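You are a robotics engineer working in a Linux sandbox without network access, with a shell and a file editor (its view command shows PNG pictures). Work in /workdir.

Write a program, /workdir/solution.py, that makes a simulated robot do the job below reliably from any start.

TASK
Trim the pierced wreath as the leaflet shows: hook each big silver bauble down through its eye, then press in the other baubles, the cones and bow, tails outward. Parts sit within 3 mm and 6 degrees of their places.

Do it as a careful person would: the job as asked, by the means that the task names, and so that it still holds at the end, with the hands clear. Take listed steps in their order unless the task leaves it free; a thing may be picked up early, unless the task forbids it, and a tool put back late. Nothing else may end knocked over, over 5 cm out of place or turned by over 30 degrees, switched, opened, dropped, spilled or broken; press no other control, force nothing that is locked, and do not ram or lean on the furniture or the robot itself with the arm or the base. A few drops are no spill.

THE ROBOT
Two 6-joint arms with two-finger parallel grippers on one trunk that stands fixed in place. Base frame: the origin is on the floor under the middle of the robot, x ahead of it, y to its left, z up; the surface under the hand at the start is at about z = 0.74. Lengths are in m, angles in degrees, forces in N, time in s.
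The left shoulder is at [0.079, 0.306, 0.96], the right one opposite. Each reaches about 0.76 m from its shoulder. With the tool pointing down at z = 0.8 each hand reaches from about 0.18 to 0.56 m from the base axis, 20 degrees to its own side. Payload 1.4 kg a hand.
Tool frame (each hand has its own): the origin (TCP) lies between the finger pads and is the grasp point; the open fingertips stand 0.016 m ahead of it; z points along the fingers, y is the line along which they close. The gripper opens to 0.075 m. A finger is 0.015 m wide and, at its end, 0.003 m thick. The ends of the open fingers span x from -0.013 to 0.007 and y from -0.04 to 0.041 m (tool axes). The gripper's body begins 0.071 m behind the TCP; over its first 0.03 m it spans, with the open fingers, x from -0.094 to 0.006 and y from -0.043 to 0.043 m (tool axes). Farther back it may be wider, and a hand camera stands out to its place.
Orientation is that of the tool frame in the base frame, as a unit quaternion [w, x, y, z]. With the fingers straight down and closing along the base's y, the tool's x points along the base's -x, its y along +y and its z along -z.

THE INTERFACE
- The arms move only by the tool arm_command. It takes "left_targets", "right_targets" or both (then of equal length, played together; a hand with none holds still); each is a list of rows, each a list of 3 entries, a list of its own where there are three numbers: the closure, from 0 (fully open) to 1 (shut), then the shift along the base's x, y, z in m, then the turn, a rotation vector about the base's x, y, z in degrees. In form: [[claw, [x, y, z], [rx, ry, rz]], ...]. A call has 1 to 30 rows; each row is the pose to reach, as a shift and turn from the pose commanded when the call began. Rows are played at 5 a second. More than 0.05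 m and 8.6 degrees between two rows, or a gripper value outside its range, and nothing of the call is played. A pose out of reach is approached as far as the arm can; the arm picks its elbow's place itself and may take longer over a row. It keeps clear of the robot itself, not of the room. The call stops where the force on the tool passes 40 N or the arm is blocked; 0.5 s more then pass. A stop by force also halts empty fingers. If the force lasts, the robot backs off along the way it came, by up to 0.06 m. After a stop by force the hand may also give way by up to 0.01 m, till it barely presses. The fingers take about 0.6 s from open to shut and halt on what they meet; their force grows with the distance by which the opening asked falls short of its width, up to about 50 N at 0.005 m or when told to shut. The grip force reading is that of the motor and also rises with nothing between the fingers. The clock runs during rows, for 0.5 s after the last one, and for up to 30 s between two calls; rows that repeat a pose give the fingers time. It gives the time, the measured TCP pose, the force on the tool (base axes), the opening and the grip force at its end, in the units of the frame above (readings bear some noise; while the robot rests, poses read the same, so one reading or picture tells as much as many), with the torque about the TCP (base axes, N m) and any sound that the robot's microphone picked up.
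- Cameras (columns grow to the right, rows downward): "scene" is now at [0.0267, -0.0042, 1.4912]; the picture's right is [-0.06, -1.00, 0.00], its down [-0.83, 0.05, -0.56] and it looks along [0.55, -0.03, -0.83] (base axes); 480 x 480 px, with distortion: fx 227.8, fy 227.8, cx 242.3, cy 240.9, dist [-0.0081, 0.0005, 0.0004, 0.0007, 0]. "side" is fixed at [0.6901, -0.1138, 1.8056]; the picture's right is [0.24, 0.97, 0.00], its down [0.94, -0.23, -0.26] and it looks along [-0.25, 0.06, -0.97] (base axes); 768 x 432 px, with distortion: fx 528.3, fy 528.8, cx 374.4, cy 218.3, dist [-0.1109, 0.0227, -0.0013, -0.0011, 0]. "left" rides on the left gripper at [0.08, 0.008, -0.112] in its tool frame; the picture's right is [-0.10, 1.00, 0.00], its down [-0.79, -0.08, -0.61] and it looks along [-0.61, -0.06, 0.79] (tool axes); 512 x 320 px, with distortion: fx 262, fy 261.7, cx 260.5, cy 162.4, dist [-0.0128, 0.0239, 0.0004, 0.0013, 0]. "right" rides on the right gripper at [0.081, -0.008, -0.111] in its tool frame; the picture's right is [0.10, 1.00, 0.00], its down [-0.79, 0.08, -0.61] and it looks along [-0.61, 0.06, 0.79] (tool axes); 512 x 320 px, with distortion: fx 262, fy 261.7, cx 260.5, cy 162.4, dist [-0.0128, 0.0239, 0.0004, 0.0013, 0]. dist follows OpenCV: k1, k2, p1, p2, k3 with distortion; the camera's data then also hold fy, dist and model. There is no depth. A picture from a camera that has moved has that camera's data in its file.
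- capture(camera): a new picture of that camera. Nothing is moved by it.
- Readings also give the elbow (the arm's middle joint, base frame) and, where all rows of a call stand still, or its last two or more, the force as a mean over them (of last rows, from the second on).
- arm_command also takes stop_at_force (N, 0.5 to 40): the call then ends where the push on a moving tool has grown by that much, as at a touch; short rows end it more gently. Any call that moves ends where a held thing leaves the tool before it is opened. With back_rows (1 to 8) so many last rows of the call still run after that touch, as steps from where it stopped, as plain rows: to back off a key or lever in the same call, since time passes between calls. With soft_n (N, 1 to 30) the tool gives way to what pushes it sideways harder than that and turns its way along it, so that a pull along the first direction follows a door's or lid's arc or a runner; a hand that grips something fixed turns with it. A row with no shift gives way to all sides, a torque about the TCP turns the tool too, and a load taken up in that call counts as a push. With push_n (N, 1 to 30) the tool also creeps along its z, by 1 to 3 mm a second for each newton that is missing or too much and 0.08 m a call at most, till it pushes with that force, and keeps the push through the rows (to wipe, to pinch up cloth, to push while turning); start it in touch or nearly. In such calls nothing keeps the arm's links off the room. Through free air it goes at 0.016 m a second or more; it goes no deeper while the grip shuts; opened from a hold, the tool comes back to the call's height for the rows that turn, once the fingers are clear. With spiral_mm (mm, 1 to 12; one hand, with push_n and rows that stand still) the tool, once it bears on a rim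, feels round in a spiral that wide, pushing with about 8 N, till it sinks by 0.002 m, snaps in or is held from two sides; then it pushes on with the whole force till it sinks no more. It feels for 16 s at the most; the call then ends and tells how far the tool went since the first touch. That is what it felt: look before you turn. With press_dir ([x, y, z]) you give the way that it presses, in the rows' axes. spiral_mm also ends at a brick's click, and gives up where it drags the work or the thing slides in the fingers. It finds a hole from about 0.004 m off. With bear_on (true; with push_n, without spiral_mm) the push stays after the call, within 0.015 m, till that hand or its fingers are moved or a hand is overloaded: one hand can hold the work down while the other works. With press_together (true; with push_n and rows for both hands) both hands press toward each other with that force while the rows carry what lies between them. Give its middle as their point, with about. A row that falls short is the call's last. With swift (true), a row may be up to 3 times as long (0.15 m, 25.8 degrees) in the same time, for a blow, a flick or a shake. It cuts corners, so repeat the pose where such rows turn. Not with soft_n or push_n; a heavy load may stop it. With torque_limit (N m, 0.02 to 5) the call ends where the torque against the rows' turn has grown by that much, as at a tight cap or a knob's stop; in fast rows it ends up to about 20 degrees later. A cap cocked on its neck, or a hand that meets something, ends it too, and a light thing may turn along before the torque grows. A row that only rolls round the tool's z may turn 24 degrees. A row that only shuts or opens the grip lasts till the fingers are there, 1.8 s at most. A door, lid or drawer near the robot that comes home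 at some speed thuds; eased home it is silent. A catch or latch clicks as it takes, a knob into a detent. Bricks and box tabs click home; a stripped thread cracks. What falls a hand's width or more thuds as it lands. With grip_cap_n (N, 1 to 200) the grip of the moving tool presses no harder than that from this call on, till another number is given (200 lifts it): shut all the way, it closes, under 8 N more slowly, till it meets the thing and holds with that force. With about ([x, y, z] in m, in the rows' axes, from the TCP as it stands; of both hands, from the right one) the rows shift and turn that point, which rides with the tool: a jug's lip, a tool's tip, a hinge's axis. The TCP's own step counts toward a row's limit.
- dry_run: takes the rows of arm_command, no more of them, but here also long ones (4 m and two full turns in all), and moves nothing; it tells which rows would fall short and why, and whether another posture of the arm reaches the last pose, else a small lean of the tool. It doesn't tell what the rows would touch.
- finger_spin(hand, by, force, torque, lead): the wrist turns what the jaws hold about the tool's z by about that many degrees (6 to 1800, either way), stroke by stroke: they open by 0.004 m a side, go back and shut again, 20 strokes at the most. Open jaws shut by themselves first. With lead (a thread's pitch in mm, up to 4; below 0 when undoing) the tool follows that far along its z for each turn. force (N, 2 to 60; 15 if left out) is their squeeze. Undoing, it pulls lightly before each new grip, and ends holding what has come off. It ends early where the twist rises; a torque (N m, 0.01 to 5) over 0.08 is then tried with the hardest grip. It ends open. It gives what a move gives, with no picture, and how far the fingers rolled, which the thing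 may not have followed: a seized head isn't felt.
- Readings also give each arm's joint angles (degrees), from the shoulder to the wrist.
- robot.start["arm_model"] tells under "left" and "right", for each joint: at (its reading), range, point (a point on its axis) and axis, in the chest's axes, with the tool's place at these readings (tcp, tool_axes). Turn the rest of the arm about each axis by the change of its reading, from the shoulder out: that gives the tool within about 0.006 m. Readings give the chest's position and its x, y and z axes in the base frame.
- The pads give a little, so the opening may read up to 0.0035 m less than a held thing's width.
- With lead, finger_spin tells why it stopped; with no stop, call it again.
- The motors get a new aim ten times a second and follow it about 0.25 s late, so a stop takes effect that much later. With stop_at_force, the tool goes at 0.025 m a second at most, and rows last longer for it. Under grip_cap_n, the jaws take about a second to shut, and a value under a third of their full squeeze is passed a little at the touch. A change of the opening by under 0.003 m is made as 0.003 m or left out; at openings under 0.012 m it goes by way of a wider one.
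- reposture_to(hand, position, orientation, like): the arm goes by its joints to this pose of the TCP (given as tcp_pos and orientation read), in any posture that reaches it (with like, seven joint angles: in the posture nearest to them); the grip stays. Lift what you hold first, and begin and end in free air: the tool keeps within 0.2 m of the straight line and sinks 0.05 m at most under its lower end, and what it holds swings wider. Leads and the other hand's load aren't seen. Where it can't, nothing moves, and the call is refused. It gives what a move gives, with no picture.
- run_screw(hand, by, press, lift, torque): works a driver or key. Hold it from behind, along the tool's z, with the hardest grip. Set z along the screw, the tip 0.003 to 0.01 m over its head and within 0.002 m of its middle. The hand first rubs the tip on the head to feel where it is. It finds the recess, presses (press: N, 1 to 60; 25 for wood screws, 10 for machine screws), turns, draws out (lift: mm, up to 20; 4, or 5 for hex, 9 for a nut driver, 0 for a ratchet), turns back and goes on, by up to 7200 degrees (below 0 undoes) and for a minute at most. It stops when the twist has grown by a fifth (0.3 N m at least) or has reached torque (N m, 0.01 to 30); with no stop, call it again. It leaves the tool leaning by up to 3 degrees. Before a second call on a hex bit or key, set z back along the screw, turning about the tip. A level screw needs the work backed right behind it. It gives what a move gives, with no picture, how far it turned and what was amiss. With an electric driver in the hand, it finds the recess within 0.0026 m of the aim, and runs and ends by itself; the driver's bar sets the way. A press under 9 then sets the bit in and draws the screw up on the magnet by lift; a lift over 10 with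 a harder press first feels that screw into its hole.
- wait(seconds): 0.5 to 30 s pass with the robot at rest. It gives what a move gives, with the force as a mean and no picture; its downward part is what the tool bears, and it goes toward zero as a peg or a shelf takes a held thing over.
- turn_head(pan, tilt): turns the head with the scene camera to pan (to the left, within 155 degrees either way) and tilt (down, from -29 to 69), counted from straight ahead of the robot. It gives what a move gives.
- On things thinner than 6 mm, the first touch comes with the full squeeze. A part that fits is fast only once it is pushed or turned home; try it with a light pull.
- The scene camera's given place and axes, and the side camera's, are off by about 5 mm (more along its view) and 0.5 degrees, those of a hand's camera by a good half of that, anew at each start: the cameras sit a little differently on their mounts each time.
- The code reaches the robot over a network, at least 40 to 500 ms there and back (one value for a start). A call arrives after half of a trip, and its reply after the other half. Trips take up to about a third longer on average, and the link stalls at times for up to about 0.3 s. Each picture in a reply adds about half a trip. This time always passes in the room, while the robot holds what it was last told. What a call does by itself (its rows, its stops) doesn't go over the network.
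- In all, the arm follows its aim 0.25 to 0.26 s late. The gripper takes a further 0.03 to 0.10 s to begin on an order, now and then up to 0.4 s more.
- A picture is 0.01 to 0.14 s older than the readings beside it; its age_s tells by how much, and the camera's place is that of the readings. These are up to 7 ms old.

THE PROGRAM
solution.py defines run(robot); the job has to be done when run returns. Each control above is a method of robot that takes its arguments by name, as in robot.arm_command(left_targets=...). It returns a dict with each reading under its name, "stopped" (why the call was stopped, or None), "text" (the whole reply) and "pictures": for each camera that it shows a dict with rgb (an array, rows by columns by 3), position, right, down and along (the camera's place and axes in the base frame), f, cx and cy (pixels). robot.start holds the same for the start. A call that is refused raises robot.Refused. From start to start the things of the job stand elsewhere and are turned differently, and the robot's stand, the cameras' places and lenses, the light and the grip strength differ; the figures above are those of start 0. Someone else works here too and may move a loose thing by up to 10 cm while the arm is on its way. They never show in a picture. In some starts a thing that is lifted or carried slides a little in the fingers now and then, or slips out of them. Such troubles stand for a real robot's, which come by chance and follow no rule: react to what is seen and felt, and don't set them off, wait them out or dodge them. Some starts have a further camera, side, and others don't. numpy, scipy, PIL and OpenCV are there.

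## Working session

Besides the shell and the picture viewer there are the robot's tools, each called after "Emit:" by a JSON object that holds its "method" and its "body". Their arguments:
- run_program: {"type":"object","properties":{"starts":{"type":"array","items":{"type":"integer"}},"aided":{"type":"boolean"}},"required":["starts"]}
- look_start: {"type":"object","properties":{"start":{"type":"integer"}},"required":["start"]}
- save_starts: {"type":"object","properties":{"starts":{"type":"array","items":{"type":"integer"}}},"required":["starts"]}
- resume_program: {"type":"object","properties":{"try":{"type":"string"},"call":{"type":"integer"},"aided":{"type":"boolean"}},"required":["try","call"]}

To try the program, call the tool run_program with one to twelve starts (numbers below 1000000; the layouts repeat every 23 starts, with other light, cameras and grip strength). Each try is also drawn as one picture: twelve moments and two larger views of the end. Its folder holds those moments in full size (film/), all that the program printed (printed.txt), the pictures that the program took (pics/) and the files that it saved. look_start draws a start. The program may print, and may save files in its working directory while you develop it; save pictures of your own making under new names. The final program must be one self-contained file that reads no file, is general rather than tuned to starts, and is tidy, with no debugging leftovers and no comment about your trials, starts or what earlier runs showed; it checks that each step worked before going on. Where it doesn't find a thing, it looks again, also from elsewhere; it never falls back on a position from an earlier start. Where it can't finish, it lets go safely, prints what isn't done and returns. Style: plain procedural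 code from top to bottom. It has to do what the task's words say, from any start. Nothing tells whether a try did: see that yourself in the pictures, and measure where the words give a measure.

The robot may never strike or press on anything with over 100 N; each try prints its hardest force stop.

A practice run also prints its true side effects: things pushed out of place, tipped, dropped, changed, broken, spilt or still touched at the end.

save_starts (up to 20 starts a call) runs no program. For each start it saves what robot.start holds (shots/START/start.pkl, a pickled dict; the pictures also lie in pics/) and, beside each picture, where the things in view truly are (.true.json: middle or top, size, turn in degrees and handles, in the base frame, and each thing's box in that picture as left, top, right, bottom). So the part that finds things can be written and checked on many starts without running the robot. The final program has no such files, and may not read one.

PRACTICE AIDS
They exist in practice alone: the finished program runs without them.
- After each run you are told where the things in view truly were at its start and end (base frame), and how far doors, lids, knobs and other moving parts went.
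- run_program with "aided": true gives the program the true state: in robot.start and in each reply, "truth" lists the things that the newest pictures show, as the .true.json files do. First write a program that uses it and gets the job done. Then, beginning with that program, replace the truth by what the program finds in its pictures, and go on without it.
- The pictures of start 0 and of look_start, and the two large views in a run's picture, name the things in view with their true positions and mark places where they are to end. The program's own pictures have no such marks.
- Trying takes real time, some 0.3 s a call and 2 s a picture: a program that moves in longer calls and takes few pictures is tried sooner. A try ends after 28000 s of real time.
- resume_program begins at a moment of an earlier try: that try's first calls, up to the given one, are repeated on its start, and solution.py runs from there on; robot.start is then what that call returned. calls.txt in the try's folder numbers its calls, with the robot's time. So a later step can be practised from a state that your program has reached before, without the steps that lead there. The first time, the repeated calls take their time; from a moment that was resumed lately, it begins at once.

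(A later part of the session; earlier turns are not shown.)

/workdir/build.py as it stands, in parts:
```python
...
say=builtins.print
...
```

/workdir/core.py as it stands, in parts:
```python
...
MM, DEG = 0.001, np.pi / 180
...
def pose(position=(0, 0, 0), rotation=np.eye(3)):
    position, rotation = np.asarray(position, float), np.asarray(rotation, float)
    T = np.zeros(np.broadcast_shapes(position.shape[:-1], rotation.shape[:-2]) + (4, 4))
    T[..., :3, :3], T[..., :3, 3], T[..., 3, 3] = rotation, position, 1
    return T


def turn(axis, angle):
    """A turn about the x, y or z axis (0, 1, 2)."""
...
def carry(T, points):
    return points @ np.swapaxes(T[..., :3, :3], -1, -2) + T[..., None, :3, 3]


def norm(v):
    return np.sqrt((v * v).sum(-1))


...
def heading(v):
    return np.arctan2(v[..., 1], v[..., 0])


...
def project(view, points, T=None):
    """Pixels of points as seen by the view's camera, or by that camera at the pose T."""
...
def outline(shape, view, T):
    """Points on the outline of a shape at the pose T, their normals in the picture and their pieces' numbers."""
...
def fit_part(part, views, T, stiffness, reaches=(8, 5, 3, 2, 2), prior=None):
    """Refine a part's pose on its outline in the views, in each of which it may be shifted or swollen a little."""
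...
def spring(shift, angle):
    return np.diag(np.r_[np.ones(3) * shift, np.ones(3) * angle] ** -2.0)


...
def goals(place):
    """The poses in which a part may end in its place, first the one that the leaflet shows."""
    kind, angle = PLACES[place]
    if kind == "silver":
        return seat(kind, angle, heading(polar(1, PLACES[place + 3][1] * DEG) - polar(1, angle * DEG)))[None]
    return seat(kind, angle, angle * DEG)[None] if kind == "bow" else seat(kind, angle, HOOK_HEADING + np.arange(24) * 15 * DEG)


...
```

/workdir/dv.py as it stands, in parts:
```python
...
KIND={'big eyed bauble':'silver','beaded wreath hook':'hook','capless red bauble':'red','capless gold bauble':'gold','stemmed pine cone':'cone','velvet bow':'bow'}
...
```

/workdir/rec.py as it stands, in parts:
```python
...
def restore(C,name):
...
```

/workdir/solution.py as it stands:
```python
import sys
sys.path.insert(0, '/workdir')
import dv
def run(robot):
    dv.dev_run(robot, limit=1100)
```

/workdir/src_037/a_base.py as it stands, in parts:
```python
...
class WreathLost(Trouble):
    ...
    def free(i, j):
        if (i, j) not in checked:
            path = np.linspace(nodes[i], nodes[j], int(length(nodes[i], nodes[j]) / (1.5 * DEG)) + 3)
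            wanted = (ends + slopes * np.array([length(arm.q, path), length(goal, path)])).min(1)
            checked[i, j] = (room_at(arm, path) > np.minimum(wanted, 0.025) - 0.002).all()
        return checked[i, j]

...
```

```bash
cd /workdir; cat src/b_wreath.py | sed -n 1,449p
```

```text
# ---------------------------------------------------------------- pictures

def project(view, points, T=None):
    """Pixels of points as seen by the view's camera, or by that camera at the pose T."""
    local = carry(inverse(view.pose if T is None else T), points)
    depth = np.maximum(local[..., 2], 0.005)
    x, y = np.clip(local[..., 0] / depth, -2, 2), np.clip(local[..., 1] / depth, -2, 2)
    k1, k2, p1, p2 = view.dist[:4]
    r2 = x * x + y * y
    radial = 1 + r2 * (k1 + r2 * k2)
    bent = np.stack([x * radial + 2 * p1 * x * y + p2 * (r2 + 2 * x * x),
                     y * radial + 2 * p2 * x * y + p1 * (r2 + 2 * y * y)], -1)
    return bent * view.focal + view.centre


def rays(view, pixels):
    K = np.array([[view.focal[0], 0, view.centre[0]], [0, view.focal[1], view.centre[1]], [0, 0, 1]])
    flat = cv2.undistortPoints(np.array(pixels, float).reshape(-1, 1, 2), K, view.dist)[:, 0]
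    return unit(np.c_[flat, np.ones(len(flat))] @ view.pose[:3, :3].T)


def sample(image, pixels):
    if not pixels.size:
        return np.zeros(pixels.shape[:-1] + image.shape[2:], np.float32)
    grid = pixels.astype(np.float32).reshape(len(pixels), -1, 2)
    values = cv2.remap(image, grid, None, cv2.INTER_LINEAR, borderMode=cv2.BORDER_REPLICATE)
    return values.reshape(pixels.shape[:-1] + image.shape[2:])


BODY_PIECES = [np.array(list(itertools.product(*spans))) for spans in (((-0.08, -0.008), (-0.036, 0.036), (-0.2, -0.08)),
                                                                       ((0, 0.106), (-0.025, 0.025), (-0.14, -0.1)))]


def gripper_pieces(gap):
    """The gripper as convex sets of corners in the tool frame."""
    finger = FINGER_POINTS[:, :3] + [0, gap / 2, 0]
    halves = [finger[finger[:, 2] > -0.032], finger[finger[:, 2] < -0.03]]
    slide = np.array(list(itertools.product((-0.098, 0.012), (-0.045, 0.045), (-0.085, -0.055))))
    return halves + [half * [1, -1, 1] for half in halves] + [slide]


def blot(view, pieces, grow):
    mask = np.zeros(view.rgb.shape[:2], np.uint8)
    for corners in pieces:
        cv2.fillConvexPoly(mask, cv2.convexHull(np.round(project(view, corners)).astype(np.int32)), 1)
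    return cv2.dilate(mask, np.ones((2 * grow + 1, 2 * grow + 1), np.uint8))


def make_view(picture, arm=None):
    view = Record(rgb=picture["rgb"].astype(np.float32) + 12, dist=np.array(picture.get("dist", np.zeros(5)), float),
                  focal=np.array([picture["f"], picture.get("fy", picture["f"])]),
                  centre=np.array([picture["cx"], picture["cy"]]), arm=arm, cues={}, registered=False, slack=1)
    view.free = np.pad(np.ones(np.array(view.rgb.shape[:2]) - 6, np.float32), 3)
    if arm is None:
        axes = np.stack([picture["right"], picture["down"], picture["along"]], 1)
        view.pose = pose(picture["position"], Rotation.from_matrix(axes).as_matrix())
    else:
        view.q, view.lean, view.tool = arm.q, arm.lean, tool_of(arm)
        view.pose, view.rgb = view.tool @ mount(arm), view.rgb * arm.gains
        view.free *= 1 - blot(view, [carry(view.tool, piece) for piece in gripper_pieces(arm.gap)], 4)
        other = other_arm(arm)
        pieces = [carry(tool_of(other), piece) for piece in gripper_pieces(other.gap) + BODY_PIECES]
        view.free *= 1 - blot(view, [piece for piece in pieces if carry(inverse(view.pose), piece)[:, 2].min() > 0.02], 2)
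        arm.view = view
    return view


def look(arm=None):
    """A new picture from an arm's camera, or from the head."""
    name = arm.name if arm else "scene"
    return make_view(world.robot.capture(camera=name)["pictures"][name], arm)


def in_sight(eye, points, spheres):
    """Whether no sphere stands between the eye and each point."""
    if not len(spheres):
        return np.ones(points.shape[:-1], bool)
    sight, offsets = points - eye, spheres[:, :3] - eye
    along = unit(sight) @ offsets.T
    aside = (offsets ** 2).sum(1) - along ** 2
    return ~((aside < spheres[:, 3] ** 2) & (along > 0) & (along < norm(sight)[..., None])).any(-1)


def seen(view, points, T=None):
    return sample(view.free, project(view, points, T)[:, None])[:, 0] > 0.99


def table_map(view, T, low, high, cell):
    """The picture laid flat on the xy-plane of the frame T, and where it shows that plane."""
    x, y = np.meshgrid(np.arange(low[0], high[0], cell), np.arange(low[1], high[1], cell), indexing="ij")
    pixels = project(view, carry(T, np.stack([x, y, 0 * x], -1)))
    return sample(view.rgb, pixels), sample(view.free, pixels) > 0.99


def standpoints(arm, target, near, far, slant=60 * DEG):
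    """Joint angles and camera poses from which the target shows above the fingers."""
    count = 4000
    sight = downward(count, slant)
    cameras = sight @ turn(0, -random.uniform(13, 23, count) * DEG) @ turn(1, random.uniform(-22, 22, count) * DEG)
    cameras[:, :3, 3] = target - sight[:, :3, 2] * random.uniform(near, far, count)[:, None]
    q = joints_for(arm, cameras @ inverse(mount(arm)))
    reached = joint_room(q) > 4 * DEG
    return q[reached], cameras[reached]


def safe_ones(arm, q, merit, count, room=0.015):
    """The indices of about count of the best joint angles at which the arm has room."""
    order, found = np.argsort(-merit), []
    for first in range(0, len(q), 40):
        if len(found) < count * (1 - first / 800) or not found:
            batch = order[first:first + 40]
            found += list(batch[room_at(arm, q[batch]).min(0) > room])
    return np.array(found, int)


def look_from_best(arm, q, merit, room=0.015):
    """Go to the best of the given joint angles that is safe, and take a picture."""
    merit = merit - 0.15 * joint_distance(arm.q, q)
    for i in safe_ones(arm, q, merit, 8, room)[:8]:
        try:
            travel(arm, q[i])
            return look(arm)
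        except Trouble as trouble:
            print(trouble)
    raise Trouble(f"the {arm.name} arm has no place to look from")


# ---------------------------------------------------------------- the wreath

# The leaflet's plan: each place's kind and its angle on the circle of holes, the bow at the bottom.
PLACES = [("silver", -28.48), ("silver", -151.51), ("silver", 82.46), ("hook", -9.3), ("hook", -170.84),
          ("hook", 101.79), ("red", 54.95), ("red", -56), ("red", -124), ("gold", 12.43), ("gold", 167.5),
          ("gold", 123.54), ("cone", 33.58), ("cone", 145.46), ("bow", -90)]
HOLE_CIRCLE, OUTER_RIM, INNER_RIM, RIM_ROUNDING, CHAMFER = 0.112, 0.1369, 0.0869, 0.0026, 0.0017
WREATH_COLOUR = np.array([170, 181, 123])
BORES = {"silver": 0.0178, "red": 0.0056, "gold": 0.0056, "cone": 0.0022, "bow": 0.0022, "hook": 0.0015}


def greenness(rgb):
    return np.log(rgb) @ np.array([-0.75, 1, -0.25], np.float32)


def ball_rims(eye, centres, radius):
    """Points around each ball that lie on its outline as seen from the eye."""
    sight = centres - eye
    across = unit(np.cross(sight, [0.8, 0.6, 0.01]))
    radius = radius / np.sqrt(1 - np.minimum(radius / norm(sight), 0.9) ** 2)
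    axes = np.stack([across, np.cross(unit(sight), across)], 1) * radius[:, None, None]
    return centres[:, None] + polar(1, np.arange(32) * np.pi / 16)[:, :2] @ axes


def wreath_outline(eye):
    """Points on the edges of the wreath's top, holes and baubles, with tangents, weights and bores, in its frame."""
    edges = []
    for radius, side, count in ((OUTER_RIM, 1, 180), (INNER_RIM, -1, 120)):
        out = polar(1, np.arange(count) * 2 * np.pi / count)
        core = out * (radius - side * RIM_ROUNDING) - UP * RIM_ROUNDING
        slope = np.arctan2(-side * ((eye - core) * out).sum(1), (eye - core)[:, 2])
        angle = np.where(slope > 0, np.pi / 2 - slope, 0.9)[:, None]
        edges.append((core + RIM_ROUNDING * (out * side * np.sin(angle) + UP * np.cos(angle)),
                      side * np.cross(UP, out), np.where(slope > 0.15, 1, 0.3), np.full(count, radius)))
    for kind, angle in PLACES:
        count, chamfer = {"silver": 32, "red": 16, "gold": 16}.get(kind, 8), CHAMFER * (kind != "silver")
        out = polar(1, np.arange(count) * 2 * np.pi / count)
        throat = polar(HOLE_CIRCLE, angle * DEG, -chamfer) + out * BORES[kind]
        covered = ((eye - throat) * out).sum(1) > (eye - throat)[:, 2]
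        edges.append((throat + covered[:, None] * chamfer * (out + UP), np.cross(out, UP),
                      np.full(count, 1 if count > 8 else 0.7), np.full(count, BORES[kind])))
    for part in world.parts:
        if part.place is not None and part.shape.radius:
            centre = carry(inverse(world.wreath), part.pose[None, :3, 3])[0]
            rim = ball_rims(eye, centre[None], part.shape.radius)[0]
            edges.append((rim, np.cross(rim - centre, unit(eye - centre)) / part.shape.radius, np.full(32, 0.5), np.zeros(32)))
    return [np.concatenate(column) for column in zip(*edges)]


def edge_profiles(image, pixels, normals, reach):
    """Colours just inside and outside of each pixel, as it slides by half pixels along its normal."""
    slide = np.arange(-reach - 2, reach + 2.01, 0.5)
    line = pixels[:, None] + normals[:, None] * slide[:, None]
    across = normals[:, None, ::-1] * [-0.7, 0.7]
    profile = (sample(image, line - across) + sample(image, line) + sample(image, line + across)) / 3
    smooth = (profile[:, :-3] + profile[:, 1:-2] + profile[:, 2:-1] + profile[:, 3:]) / 4
    return slide[4:-4], smooth[:, :-5], smooth[:, 5:], profile[:, 4:-4]


def strongest(slide, strength, merit):
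    """Where along each profile the best peak of strength lies, how strong it is and its merit."""
    peak = np.zeros(strength.shape, bool)
    peak[:, 1:-1] = (strength[:, 1:-1] >= strength[:, 2:]) & (strength[:, 1:-1] >= strength[:, :-2])
    i, j = np.arange(len(peak)), np.clip((merit * peak).argmax(1), 1, len(slide) - 2)
    before, at, after = strength[i, j - 1], strength[i, j], strength[i, j + 1]
    between = np.clip((before - after) / np.minimum(before - 2 * at + after, -1e-6), -1, 1)
    return slide[j] + 0.25 * between, at, (merit * peak)[i, j]


SMALL_STEPS = np.vstack([np.zeros(6), np.eye(6) * 1e-5])


def fit_wreath(view, camera, reaches, spread):
    """Refine the camera's pose in the wreath's frame, and tell what share of the rims and of the holes is met."""
    prior, stiffness = camera, np.diag(np.repeat(spread, 3) ** -2.0)
    covers = placed(inverse(world.wreath), np.vstack(part_spheres() + [np.zeros((0, 4))])) + [0, 0, 0, 0.003]
    for held in world.parts:
        if held.holder:
            T = camera @ inverse(view.pose) @ tool_of(held.holder) @ held.in_hand
            covers = np.vstack([covers, placed(T, held.shape.spheres) + [0, 0, 0, 0.004]])
    for reach in reaches:
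        points, tangents, weights, bores = wreath_outline(camera[:3, 3])
        use = seen(view, points, camera) & in_sight(camera[:3, 3], points * 0.99 + camera[:3, 3] * 0.01, covers)
        use &= (bores > 0.003) | (bores == 0) | (reach < 4)
        if use.sum() < 40:
            return Record(camera=camera, information=None, shares=np.zeros(2), counts=np.zeros(2))
        points, tangents, weights, bores = points[use], tangents[use], weights[use], bores[use]
        pixels = project(view, points, camera)
        normals = unit(project(view, points + tangents * 1e-4, camera) - pixels)[:, ::-1] * [-1, 1]
        slide, inside, outside, _ = edge_profiles(view.rgb, pixels, normals, reach)
        step = (inside - outside) / inside.mean((1, 2), keepdims=True)
        strength = np.where(((bores > 0.05) | (bores == 0))[:, None], norm(step) / 1.7, step.mean(2))
        merit = np.minimum(strength, 0.3 + 0.1 * strength) * ((greenness(inside) > 0.06) | (bores == 0)[:, None])
        offset, strength, merit = strongest(slide, strength, merit * np.exp(-0.5 * (slide / reach) ** 2))
        found, trust = pixels + normals * offset[:, None], weights * np.minimum(strength / 0.2, 1) * (merit > 0.05)
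        for _ in range(3):
            misses = ((project(view, points, nudged(camera, SMALL_STEPS)) - found) * normals).sum(-1)
            miss, J = misses[0], (misses[1:] - misses[0]).T / 1e-5
            weighted = J.T * trust / (1 + (4 * miss / reach) ** 2) / 0.5
            information = weighted @ J
            camera = nudged(camera, -np.linalg.solve(information + stiffness,
                                                     weighted @ miss + stiffness @ difference(camera, prior)))
    met, groups = (merit > 0.05) & (np.abs(miss) < 0.8), np.array([bores > 0.05, bores < 0.05])
    return Record(camera=camera, information=information, shares=groups @ (met * weights) / (groups @ weights + 2),
                  counts=groups.sum(1))


def centre_on_green(view, camera, span):
    """Shift the camera in the wreath's frame till the green ring lies where it should."""
    cell, size = 0.003, 0.15
    colours, shown = table_map(view, view.pose @ inverse(camera), [-size - span] * 2, [size + span] * 2, cell)
    green, light = (greenness(colours) > 0.08) & shown, np.log(colours).mean(2)
    if green.sum() < 50:
        return camera
    green &= light > np.median(light[green]) - 0.35
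    radius = np.hypot(*np.meshgrid(*[np.arange(-size, size, cell)] * 2))
    ring = np.where((radius > INNER_RIM) & (radius < OUTER_RIM), 1, -0.5 * ((radius > 0.07) & (radius < size)))
    match = cv2.matchTemplate(np.where(green, 1, -0.5 * shown).astype(np.float32), ring.astype(np.float32),
                              cv2.TM_CCORR)
    return shifted(camera, np.r_[span - cell * np.array(np.unravel_index(match.argmax(), match.shape)), 0])


def spins_of_holes(view, camera, span):
    """The camera turned about the wreath's axis so that dark spots lie on its holes, likeliest first."""
    angles = np.arange(0, 360, 0.5)
    pixels = project(view, polar(np.arange(0.095, 0.128, MM), angles[:, None] * DEG), camera)
    colours = sample(view.rgb, pixels)
    light = np.log(colours).mean(2)
    shown = ((sample(view.free, pixels) > 0.99) & (greenness(colours) > 0.03)).mean(1) > 0.6
    dark = np.clip(np.percentile(light, 75, axis=1) - light[:, 12:21].mean(1), 0, 0.5) * shown
    pattern = np.zeros(len(angles))
    for kind, angle in PLACES:
        away = (angles - angle + 180) % 360 - 180
        bump = np.exp(-0.5 * (away / 1.6) ** 2) - 0.4 * np.exp(-0.5 * (away / 4) ** 2)
        pattern += {"silver": 0, "hook": 0.1, "cone": 0.4, "bow": 0.4}.get(kind, 1) * bump
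    shifts = np.arange(-2 * span, 2 * span + 1)
    match = np.array([dark @ np.roll(pattern, shift) for shift in shifts])
    peaks = [i for i in np.argsort(-match) if match[i] == match[max(i - 6, 0):i + 7].max()]
    unturned = [0, 5, -5] if world.parts else []
    return [turn(2, angle * DEG) @ camera for angle in [*-shifts[peaks[:4]] / 2, *unturned]]


def search_wreath(view, span):
    """The camera's pose in the wreath's frame where the wreath may lie up to span off and turned any way."""
    spread = (0.02, 3 * DEG)
    camera = centre_on_green(view, inverse(world.wreath) @ view.pose, span)
    camera = fit_wreath(view, camera, (14, 9, 6), spread).camera
    return max((fit_wreath(view, spun, (6, 4, 3, 2, 2), spread) for spun in spins_of_holes(view, camera, 180)),
               key=lambda fit: fit.shares.min())


def levelled(T, height):
    return pose([*T[:2, 3], height]) @ turn(2, heading(T[:3, 0]))


def glance_at_wreath():
    """Find the wreath roughly in the head camera's picture."""
    if world.wreath is None:
        world.wreath = pose([0.45, 0, WREATH_TOP])
    for pan, tilt in ((0, 60), (15, 52), (-15, 66)):
        take_readings(world.robot.turn_head(pan=pan, tilt=tilt))
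        view = look()
        camera = centre_on_green(view, inverse(world.wreath) @ view.pose, 0.3)
        T = levelled(view.pose @ inverse(camera), WREATH_TOP)
        colours, _ = table_map(view, T, (-0.15, -0.15), (0.15, 0.15), 0.005)
        if (greenness(colours) > 0.08).mean() > 0.22:
            world.wreath = T
            return view
    raise Trouble("the wreath is not to be seen")


def is_on_wreath(T):
    return abs(norm(T[:2, 3] - world.wreath[:2, 3]) - HOLE_CIRCLE) < 0.025 and T[2, 3] > WREATH_TOP


def register(view):
    """Set a view's pose right by the wreath, if it shows enough of that; gives the correction that this takes."""
    fit = fit_wreath(view, inverse(world.wreath) @ view.pose, (5, 3, 2, 2), (0.4 * MM, 0.06 * DEG))
    correction = world.wreath @ fit.camera @ inverse(view.pose)
    print("  register", view.arm.name, fit.shares, fit.counts, difference(inverse(correction) @ world.wreath, world.wreath) * np.repeat([1e3, 1 / DEG], 3))  #D
    if ((fit.shares < [0.4, 0.22]) & (fit.counts > 50)).any() and not world.wreath_sure:
        raise WreathLost("the wreath is not where it was")
    view.registered = (fit.shares > [0.55, 0.38]).all()
    view.slack = 1 if view.registered else 3
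    view.pose = world.wreath @ fit.camera if view.registered else view.pose
    return correction if view.registered else np.eye(4)


# ---------------------------------------------------------------- calibration

WREATH_SPREAD = np.array([0.05, 0.05, 0.0003, 0.0005, 0.0005, 0.2])
READING_NOISE = np.repeat([0.35 * MM, 0.06 * DEG], 3)


def predicted_cameras(arm, q, lean, unknowns, wreath):
    """Camera poses in the wreath's frame for sets of unknowns: the arm's errors and a nudge of the wreath."""
    errors = unknowns[..., None, :-6]
    return inverse(nudged(wreath, unknowns[..., None, -6:])) @ true_tool(arm, q, lean, errors) @ mount(arm, errors)


def solve_errors(views, wreath):
    """Fit both arms' errors and the wreath's pose to views of the wreath; gives each arm's covariance."""
    arms, size = list(world.arms.values()), len(ERROR_MEAN)
    mean, spread = np.r_[ERROR_MEAN, ERROR_MEAN, np.zeros(6)], np.r_[ERROR_SPREAD, ERROR_SPREAD, WREATH_SPREAD]
    x = np.r_[arms[0].errors, arms[1].errors, difference(world.wreath, wreath)]
    columns = {arm.name: np.r_[k * size:(k + 1) * size, 2 * size:2 * size + 6] for k, arm in enumerate(arms)}
    for rounds in range(6):
        normal, gradient = np.diag(spread ** -2), (x - mean) / spread ** 2
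        for arm in arms:
            own, c = [view for view in views if view.arm is arm], columns[arm.name]
            if not own:
                continue
            q, lean, cameras, weights = (np.array([getattr(view, key) for view in own])
                                         for key in ("q", "lean", "camera", "weight"))
            trials = x[c] + np.vstack([np.zeros(len(c)), np.eye(len(c)) * 1e-6])
            misses = difference(predicted_cameras(arm, q, lean, trials, wreath), cameras)
            J = np.moveaxis(misses[1:] - misses[0], 0, -1) / 1e-6
            if rounds > 1:
                weights = weights / (1 + np.einsum("ni,nij,nj->n", misses[0], weights, misses[0]) / 15)[:, None, None]
            normal[np.ix_(c, c)] += np.einsum("nia,nib->ab", J, weights @ J)
            gradient[c] += np.einsum("nia,nij,nj->a", J, weights, misses[0])
        x = x - np.linalg.solve(normal, gradient)
    for arm in arms:
        arm.errors = x[columns[arm.name][:size]]
    world.wreath = nudged(wreath, x[-6:])
    return {name: np.linalg.inv(normal)[np.ix_(c, c)] for name, c in columns.items()}


def sensitivity(arm, q):
    """The camera poses expected at the joint angles q, and how they change with the unknowns."""
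    unknowns = np.r_[arm.errors, np.zeros(6)]
    trials = unknowns + np.vstack([np.zeros(len(unknowns)), np.eye(len(unknowns)) * 1e-6])
    cameras = predicted_cameras(arm, q, 0.0, trials, world.wreath)
    return cameras[0], np.moveaxis(difference(cameras[1:], cameras[0]), 0, -1) / 1e-6


def sight_wreath(arm, covariance, rough):
    """Look at the wreath from where it tells most about the arm's errors; None if it is not made out."""
    targets = carry(world.wreath, polar(0.03 if rough else 0.08, random.uniform(0, 2 * np.pi, 4000)))
    near, far, slant = (0.3, 0.4, 40) if rough else (0.2, 0.32, 55)
    q, cameras = (column[:200] for column in standpoints(arm, targets, near, far, slant * DEG))
    J = sensitivity(arm, q)[1] / (2 * READING_NOISE[:, None])
    gain = np.linalg.slogdet(np.eye(6) + J @ covariance @ np.swapaxes(J, 1, 2))[1]
    ring = carry(world.wreath, polar(HOLE_CIRCLE, np.arange(0, 360, 10) * DEG))
    shown = np.array([seen(arm.view, ring, camera).mean() for camera in cameras])
    view = look_from_best(arm, q, gain * np.minimum(shown / (0.8 if rough else 0.55), 1) ** 3, 0.04 if rough else 0.02)
    fit = search_wreath(view, 0.06)
    if fit.shares.min() < 0.48:
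        return None
    view.camera = fit.camera
    view.weight = np.linalg.inv(2 * np.linalg.inv(fit.information + np.eye(6)) + np.diag(READING_NOISE ** 2))
    return view


def surprise(view, covariance):
    expected, J = sensitivity(view.arm, view.q[None])
    miss = difference(view.camera, expected[0])
    return miss @ np.linalg.solve(J[0] @ covariance @ J[0].T + np.linalg.inv(view.weight), miss)


def look_at_wreath(arm, near=0.3, far=0.42):
    """A picture of the whole wreath from above."""
    park(other_arm(arm))
    q, cameras = (column[:200] for column in standpoints(arm, world.wreath[:3, 3], near, far, 40 * DEG))
    ring = carry(world.wreath, polar(near / 2, np.arange(0, 360, 10) * DEG))
    return look_from_best(arm, q, 4 * np.array([seen(arm.view, ring, camera).mean() for camera in cameras]), 0.03)


def find_wreath_again():
    """Find the wreath after it may have been moved, and take what is on it along."""
    world.floor = TABLE + 0.07
    try:
        for arm in sorted(world.arms.values(), key=lambda arm: load_spheres(arm) is not None) * 2:
            view = look_at_wreath(arm)
            fit = search_wreath(view, 0.13)
            print("  wreath again", fit.shares, levelled(view.pose @ inverse(fit.camera), WREATH_TOP)[:2, 3] * 1e3, world.wreath[:2, 3] * 1e3)  #D
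            if fit.shares.min() > 0.45:
                move = levelled(view.pose @ inverse(fit.camera), WREATH_TOP) @ inverse(world.wreath)
                for part in world.parts:
                    part.pose = move @ part.pose if is_on_wreath(part.pose) else part.pose
                agreed = norm(difference(move @ world.wreath, world.wreath) * [1, 1, 1, 0, 0, 0.1]) < 0.004
                world.wreath = move @ world.wreath
                if agreed:
                    return
    finally:
        world.floor, world.wreath_sure = TABLE, True


def balance_colours(arm, views):
    """Take the cast out of an arm's camera, by the colour in which it shows the wreath's top."""
    ring, colours = polar(0.097, np.arange(0, 360, 3) * DEG), []
    for view in views:
        if view.arm is arm:
            colours += list(sample(view.rgb, project(view, ring, view.camera)[None])[0, seen(view, ring, view.camera)])
    arm.gains = (arm.gains * WREATH_COLOUR / np.median(colours, 0)).astype(np.float32)


def calibrate():
    """Learn the arms' errors from pictures of the wreath, which has to lie still meanwhile."""
    left, right = world.arms.values()
    left.errors, right.errors = ERROR_MEAN.copy(), ERROR_MEAN.copy()
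    glance_at_wreath()
    views, guess = [], world.wreath
    covariances = solve_errors(views, guess)
    for arm, total in ((left, 11), (right, 23), (left, 24)):
        park(other_arm(arm))
        misses = 0
        while len(views) < total:
            view = sight_wreath(arm, covariances[arm.name], sum(v.arm is arm for v in views) < 3)
            if view and not views:
                guess = world.wreath = levelled(view.pose @ inverse(view.camera), WREATH_TOP)
            if view and surprise(view, covariances[arm.name]) < 80:
                views, misses = views + [view], 0
                covariances = solve_errors(views, guess)
            elif (misses := misses + 1) == 3:
                raise Trouble("the wreath is not where it was")
    park(left)
    for arm in (left, right):
        balance_colours(arm, views)
    return views
```

```bash
cd /workdir; cat rec.py; cat lg.py; cat build.py; ls runs | tail -30
```

```text
# development wrapper: records every call and reply
import pickle,time,cv2,copy,numpy as np
class TimeUp(Exception): pass
class Rec:
    def __init__(s,robot): s.robot=robot; s.start=robot.start; s.Refused=robot.Refused; s.log=[]; s.truth=robot.start.get('truth'); s.n=0; s.last=robot.start; s.clock=0; s.known=[]; s.limit=1e9
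    def __getattr__(s,name):
        f=getattr(s.robot,name)
        def g(**kw):
            s.n+=1; r=f(**kw)
            if r.get('truth'): s.truth=r['truth']; s.watch()
            if s.clock>s.limit: s.limit=1e9; raise TimeUp()
            s.last=r; s.clock=r.get('clock',s.clock)
            return r
        return g
    def watch(s):
        T=s.truth; d=lambda a,b:np.linalg.norm(np.subtract(a['centre'],b['centre']))+1e3*(a['name']!=b['name'])
        K=list(s.known); new=[]
        for t in T:
            k=min(K,key=lambda k:d(k,t),default=None)
            if k is not None and d(k,t)<.0016 and abs(k['tilt']-t['tilt'])<3: K.remove(k)
            else: new.append(t)
        for t in new:
            k=min(K,key=lambda k:d(k,t),default=None); total={'pierced wreath':1,'velvet bow':1,'stemmed pine cone':2}.get(t['name'],3)
            if k is not None and d(k,t)<10 and (d(k,t)<.02 or sum(x['name']==t['name'] for x in s.known)>=total):
                K.remove(k); s.known.remove(k)
                with open('log.txt','a') as f: print('      MOVED',t['name'].split()[-2:],k['centre'],k['yaw'],k['tilt'],'->',t['centre'],t['yaw'],t['tilt'],'n',s.n,file=f)
            s.known.append(t)
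def packview(v):
    d={k:x for k,x in vars(v).items() if k not in('rgb','free','arm') and isinstance(x,(np.ndarray,float,int,str))}
    d['gains']=v.arm.gains if v.arm else np.ones(3,np.float32); d['rgb']=cv2.imencode('.png',np.clip(v.rgb/d['gains']-11.5,0,255).astype(np.uint8))[1]; d['free']=cv2.imencode('.png',v.free.astype(np.uint8))[1]; d['arm']=v.arm.name if v.arm else None
    return d
def unpackview(d,C):
    v=C.Record(**d); v.cues={}; v.rgb=(cv2.imdecode(d['rgb'],1).astype(np.float32)+12)*d.get('gains',np.float32(1)); v.free=cv2.imdecode(d['free'],0).astype(np.float32); v.arm=C.world.arms.get(d['arm']); return v
def checkpoint(C,name,extra=None,only=None):
    """pickles the world; views are packed, shapes go by name"""
    class P(pickle.Pickler):
        def persistent_id(s,o):
            if isinstance(o,C.Record) and hasattr(o,'rgb'): return ('view',pickle.dumps(packview(o)))
            if isinstance(o,C.Record) and hasattr(o,'solids'): return ('shape',o.kind)
            if o is C.world.robot: return ('robot',0)
    keep=[(p,p.views) for p in C.world.parts if p is not only and p is not getattr(C.world,'current',None)]
    for p,v in keep: p.views=[]
    w=dict(vars(C.world))
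    if only is not None: w.pop('surveyed',None)
    with open(name,'wb') as f: P(f).dump((w,C.world.robot.n,extra))
    for p,v in keep: p.views=v
def restore(C,name):
    views=[]
    class U(pickle.Unpickler):
        def persistent_load(s,k):
            if k[0]=='shape': return C.SHAPES[k[1]]
            if k[0]=='robot': return C.world.robot
            d=pickle.loads(k[1]); v=unpackview(d,C); views.append((v,d['arm'])); return v
    w,n,extra=U(open(name,'rb')).load()
    vars(C.world).update(w)
    for v,a in views: v.arm=C.world.arms.get(a)
    if C.world.robot is not None: C.world.robot.n=n
    return extra
import sys,re
d=sys.argv[1]; lo=int(sys.argv[2]) if len(sys.argv)>2 else 0; hi=int(sys.argv[3]) if len(sys.argv)>3 else 1e9; mode=sys.argv[4] if len(sys.argv)>4 else ''
n=0; out=[]; pend={}
def flush():
    for k,(a,b,n0) in pend.items(): out.append(f'   ~{k} {a}>{b} n{n0}')
    pend.clear()
for l in open(f'/workdir/runs/{d}/log.txt'):
    m=re.search(r'STEP place \d+ n (\d+)',l)
    if m: n=int(m.group(1))
    if not lo<=n<=hi: continue
    if 'c' not in mode and l.startswith('  candidate'): continue
    if 'r' not in mode and l.startswith('  register'): continue
    m=re.search(r"MOVED \['(\w+)', '(\w+)'\] (\[.*?\]) (\S+) (\S+) -> (\[.*?\]) (\S+) (\S+) n (\d+)",l)
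    if m:
        f=lambda c,y,t:'%d,%d,%d/%d/%s'%(*[round(x*1e3) for x in eval(c)],float(y),t)
        k=m.group(2) if m.group(2)!='bauble' else m.group(1); a,b=f(*m.group(3,4,5)),f(*m.group(6,7,8))
        if 's' in mode and k!='wreath': continue
        hit=[q for q,v in pend.items() if v[1]==a and q.rstrip('+')==k]
        if hit and 'm' not in mode: pend[hit[0]]=(pend[hit[0]][0],b,m.group(9))
        else:
            if 'm' in mode: flush()
            while k in pend: k+='+'
            pend[k]=(a,b,m.group(9))
        continue
    if 's' in mode and l.startswith(' ') and not re.search('plan|wreath again|stroke|inspect| eye',l): continue
    flush()
    l=re.sub(r' +',' ',l.rstrip()).replace('[ ','[').replace(' ]',']').replace("'",'')
    l=re.sub(r'\(TRUE, (\[.*?\]), (\S+), (\d+)\)',lambda m:'T%d,%d,%d/%d/%s'%(*[round(x*1e3) for x in eval(m.group(1))],float(m.group(2)),m.group(3)),l)
    l=re.sub(r'(-?\d+\.\d\d)(?=[ \]])',lambda m:'%.1f'%float(m.group(1)) if abs(float(m.group(0)))>=1 or 'examine' not in l else m.group(0),l)
    l=re.sub(r' t=\d+','',l); l=re.sub(r'rounds \d+ edges \d+ legs ','',l); l=re.sub(r'\.0?(?=[ \]])','',l); l=re.sub(r' tool \[.*?\]','',l)
    if 'f' not in mode: l=re.sub(r' F \[.*?\]','',l)
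    l=l.replace(', ',',').replace(' []','').replace('STEP place','S')[:200]
    if 's' in mode and l.startswith(' plan'): l=re.sub(r',[\d.]+\)',')',l)
    if out and out[-1].rstrip('*')==l: out[-1]+='*'
    else: out.append(l)
flush(); print('\n'.join(out))
import glob,sys
def source(): return ''.join(open(f).read() for f in sorted(glob.glob('/workdir/src/[a-z]_*.py')))
DEV='''

np.set_printoptions(precision=2,suppress=True,linewidth=200)
KIND={'big eyed bauble':'silver','beaded wreath hook':'hook','capless red bauble':'red','capless gold bauble':'gold','stemmed pine cone':'cone','velvet bow':'bow'}
import builtins,os
say=builtins.print
if '/runs/' in os.getcwd() or os.environ.get('QUIET') or not os.getcwd().startswith('/workdir'):
    def print(*a,**k):
        with open('log.txt' if not os.environ.get('QUIET') else '/dev/null','a') as f: builtins.print(*a,**k,file=f)
def dev_truth(part):
    T=[t for t in getattr(world.robot,'truth',None) or [] if KIND.get(t['name'])==part.kind]
    if not T: return ''
    t=min(T,key=lambda t:norm(np.array(t['centre'])-part.pose[:3,3])); return 'TRUE',t['centre'],round(t['yaw'],1),t['tilt']
def dev_checkpoint():
    import rec,sys
    take_readings(world.robot.wait(seconds=.5)); rec.checkpoint(sys.modules[__name__],'ck_%d.pkl'%world.robot.n,None,0)
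def dev_show(arm,t=''):
    print('  ',t,'t=%.0f n=%d'%(world.robot.clock,world.robot.n),'tool',tool_of(arm)[:3,3]*1e3,'F',arm.force,'gap %.1f'%(arm.gap*1e3),world.heard.replace('None','').split())
def dev_mark(name,part,T,extra=None):
    import rec,sys
    if world.robot is None: return
    rec.checkpoint(sys.modules[__name__],'d_%04d_%s_%s.pkl'%(world.robot.n,name,part.kind),(part,T,extra,getattr(world.robot,'truth',None)),part)
    ims=[]
    for v in part.views:
        u=project(v,T[None,:3,3])[0]; r=.055/norm(T[:3,3]-v.pose[:3,3])*v.focal[0]; k=130/r; M=np.array([[k,0,130-k*u[0]],[0,k,130-k*u[1]]])
        c=cv2.warpAffine((255*np.clip((v.rgb-12)/255,0,1)**.8*(.7+.3*v.free[...,None])).astype(np.uint8),M,(260,260),flags=cv2.INTER_CUBIC)
        p,n,_=outline(part.shape,v,T)
        for x in project(v,carry(T,p))@M[:,:2].T+M[:,2]: cv2.circle(c,tuple(np.round(x*16).astype(int)),8,(0,255,0),-1,cv2.LINE_AA,4)
        ims.append(c)
    cv2.imwrite('m_%04d_%s_%s.png'%(world.robot.n,name,part.kind),np.hstack(ims)[:,:,::-1])
'''
if __name__=='__main__':
    open('/workdir/core.py','w').write(source()+DEV)
    if 'final' in sys.argv: open('/workdir/solution.py','w').write(''.join(l for l in source().splitlines(True) if not l.rstrip().endswith('#D')))
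037_start0
037_start1
037_start11
037_start13
037_start16
037_start19
037_start20
037_start21
037_start22
037_start3
037_start6
037_start8
038_start0
039_start0
040_start0
041_start0
042_start0
043_start0
043_start10
043_start12
043_start15
043_start16
043_start18
043_start2
043_start20
043_start4
043_start5
043_start7
043_start9
044_start0
```

```bash
cd /workdir; ls runs/043*/d_*_seen_*.pkl runs/037*/d_*_seen_*.pkl runs/036*/d_*_seen_*.pkl 2>/dev/null | sed 's/.*seen_//' | sort | uniq -c; cat > t51.py <<'EOF'
# offline check of the any-way fit on the dumps
import os,sys,glob; os.environ['QUIET']='1'
import dv; from dv import *
def err(part,T,truth):
    L=[t for t in truth or [] if KIND.get(t['name'])==part.kind]
    if not L: return None
    t=min(L,key=lambda t:norm(np.array(t['centre'])-T[:3,3]))
    ax=T[:3,:3]@turn(1,114*DEG)[:3,2]; tilt=np.arccos(ax[2])/DEG
    return round(tilt-t['tilt']), round((heading(ax)/DEG-t['yaw']+90+90)%180-90), t['tilt'], round(norm(T[:3,3]+.0093*ax-t['centre'])*1e3)
if __name__=='__main__':
  for f in sorted(glob.glob('runs/043*/d_*_seen_silver.pkl')):
    part,T,_,truth=rec.restore(C,f)
    fit=fit_part(part,part.views,T,spring(.001,.02),(2,))
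    e=err(part,T,truth)
    if e and (abs(e[0])>8 or e[3]>14 or abs(e[1])>8 and abs(e[2]-114)<10): say(f[5:],len(part.views),e,fit.met,fit.expected,[ (int(m.met[m.pieces==2].sum()),int((m.pieces==2).sum())) for m in fit.matches])
EOF
python3 build.py; time python3 t51.py
```

```text
      1 bow.pkl
      6 cone.pkl
      5 gold.pkl
    226 hook.pkl
     22 red.pkl
    209 silver.pkl
043_start0/d_0046_seen_silver.pkl 2 (-6, 11, 115, 20) [118.  10.  28.] [152.  20.  36.] [(7, 15), (21, 21)]
043_start0/d_0139_seen_silver.pkl 2 (12, 33, 38, 10) [120.   8.  27.] [143.  26.  33.] [(8, 13), (19, 20)]
043_start0/d_0198_seen_silver.pkl 2 (-3, -82, 120, 13) [139.  12.  24.] [148.  23.  41.] [(12, 22), (12, 19)]
043_start0/d_0542_seen_silver.pkl 2 (3, 24, 115, 4) [125.   8.  24.] [155.  13.  25.] [(17, 18), (7, 7)]
043_start10/d_0046_seen_silver.pkl 3 (-36, 22, 116, 5) [193.  15.  37.] [215.  37.  59.] [(11, 21), (15, 19), (11, 19)]
043_start10/d_0149_seen_silver.pkl 2 (0, -50, 113, 3) [141.  25.  30.] [150.  26.  41.] [(17, 22), (13, 19)]
043_start10/d_0193_seen_silver.pkl 2 (-44, -27, 111, 7) [123.  10.  36.] [150.  28.  42.] [(15, 21), (21, 21)]
043_start10/d_0325_seen_silver.pkl 3 (0, -19, 116, 4) [197.  21.  36.] [224.  23.  53.] [(10, 14), (8, 17), (18, 22)]
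043_start10/d_0343_seen_silver.pkl 2 (-10, 74, 116, 15) [122.   9.  32.] [151.  18.  42.] [(18, 23), (14, 19)]
043_start18/d_0043_seen_silver.pkl 2 (-25, -40, 113, 17) [120.  10.  25.] [140.  28.  41.] [(6, 20), (19, 21)]
043_start18/d_0180_seen_silver.pkl 2 (-49, -66, 112, 8) [134.  14.  32.] [149.  26.  39.] [(13, 16), (19, 23)]
043_start2/d_0046_seen_silver.pkl 2 (-55, -48, 115, 17) [120.   5.  25.] [153.  15.  25.] [(4, 4), (21, 21)]
043_start2/d_0163_seen_silver.pkl 2 (59, -56, 49, 12) [136.   6.  27.] [152.  13.  33.] [(10, 16), (17, 17)]
043_start2/d_0260_seen_silver.pkl 2 (-7, 9, 110, 14) [120.  15.  37.] [149.  30.  43.] [(16, 20), (21, 23)]
043_start2/d_0325_seen_silver.pkl 2 (-50, -69, 120, 15) [114.  12.  28.] [131.  24.  37.] [(12, 17), (16, 20)]
043_start2/d_0534_seen_silver.pkl 2 (-1, 62, 105, 1) [130.  17.  27.] [150.  21.  28.] [(16, 17), (11, 11)]
043_start5/d_0047_seen_silver.pkl 2 (-48, 41, 117, 9) [140.  12.  34.] [149.  25.  42.] [(23, 23), (11, 19)]
043_start5/d_0123_seen_silver.pkl 2 (9, -5, 108, 18) [119.  19.  21.] [150.  26.  33.] [(17, 17), (4, 16)]
043_start7/d_0048_seen_silver.pkl 2 (-5, 13, 116, 17) [120.  13.  29.] [146.  18.  35.] [(9, 15), (20, 20)]
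043_start7/d_0195_seen_silver.pkl 3 (84, -77, 32, 14) [177.  12.  28.] [219.  22.  38.] [(0, 0), (18, 23), (10, 15)]
043_start7/d_0357_seen_silver.pkl 2 (0, 76, 116, 12) [125.   8.  28.] [150.  20.  37.] [(16, 23), (12, 14)]
043_start7/d_0434_seen_silver.pkl 2 (0, -45, 105, 1) [135.  25.  21.] [149.  29.  23.] [(21, 23), (0, 0)]
real	0m3.502s
user	0m3.192s
sys	0m0.429s
```

```bash
cd /workdir; cat > t52.py <<'EOF'
import os,sys,glob; os.environ['QUIET']='1'
import dv; from dv import *
def crop(part,v,Ts,size=240):
    T=Ts[0]; u=project(v,T[None,:3,3])[0]; r=.062/norm(T[:3,3]-v.pose[:3,3])*v.focal[0]; k=size/2/r; M=np.array([[k,0,size/2-k*u[0]],[0,k,size/2-k*u[1]]])
    c=cv2.warpAffine((255*np.clip((v.rgb-12)/255,0,1)**.8*(.7+.3*v.free[...,None])).astype(np.uint8),M,(size,size),flags=cv2.INTER_CUBIC)
    for T,col in zip(Ts,((255,0,0),(0,0,255),(255,0,255))):
        p,n,pc=outline(part.shape,v,T)
        if part.kind=='silver': p=p[pc>0]
        for x in project(v,carry(T,p))@M[:,:2].T+M[:,2]: cv2.circle(c,tuple(np.round(x*16).astype(int)),8,col,-1,cv2.LINE_AA,4)
    return c
if __name__=='__main__':
  rows=[]
  for f in ['0/d_0046','10/d_0149','18/d_0043','2/d_0046','5/d_0047','7/d_0048']:
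    part,T,_,truth=rec.restore(C,'runs/043_start'+f+'_seen_silver.pkl')
    G=goals(0)[0].copy(); G[:3,3]=T[:3,3]
    rows.append(np.hstack([crop(part,v,[T,G],300) for v in part.views[:2]]))
  cv2.imwrite('v/a.png',np.vstack([np.hstack(rows[i:i+2]) for i in (0,2,4)])[:,:,::-1])
EOF
python3 t52.py
```

```text
(no output)
```

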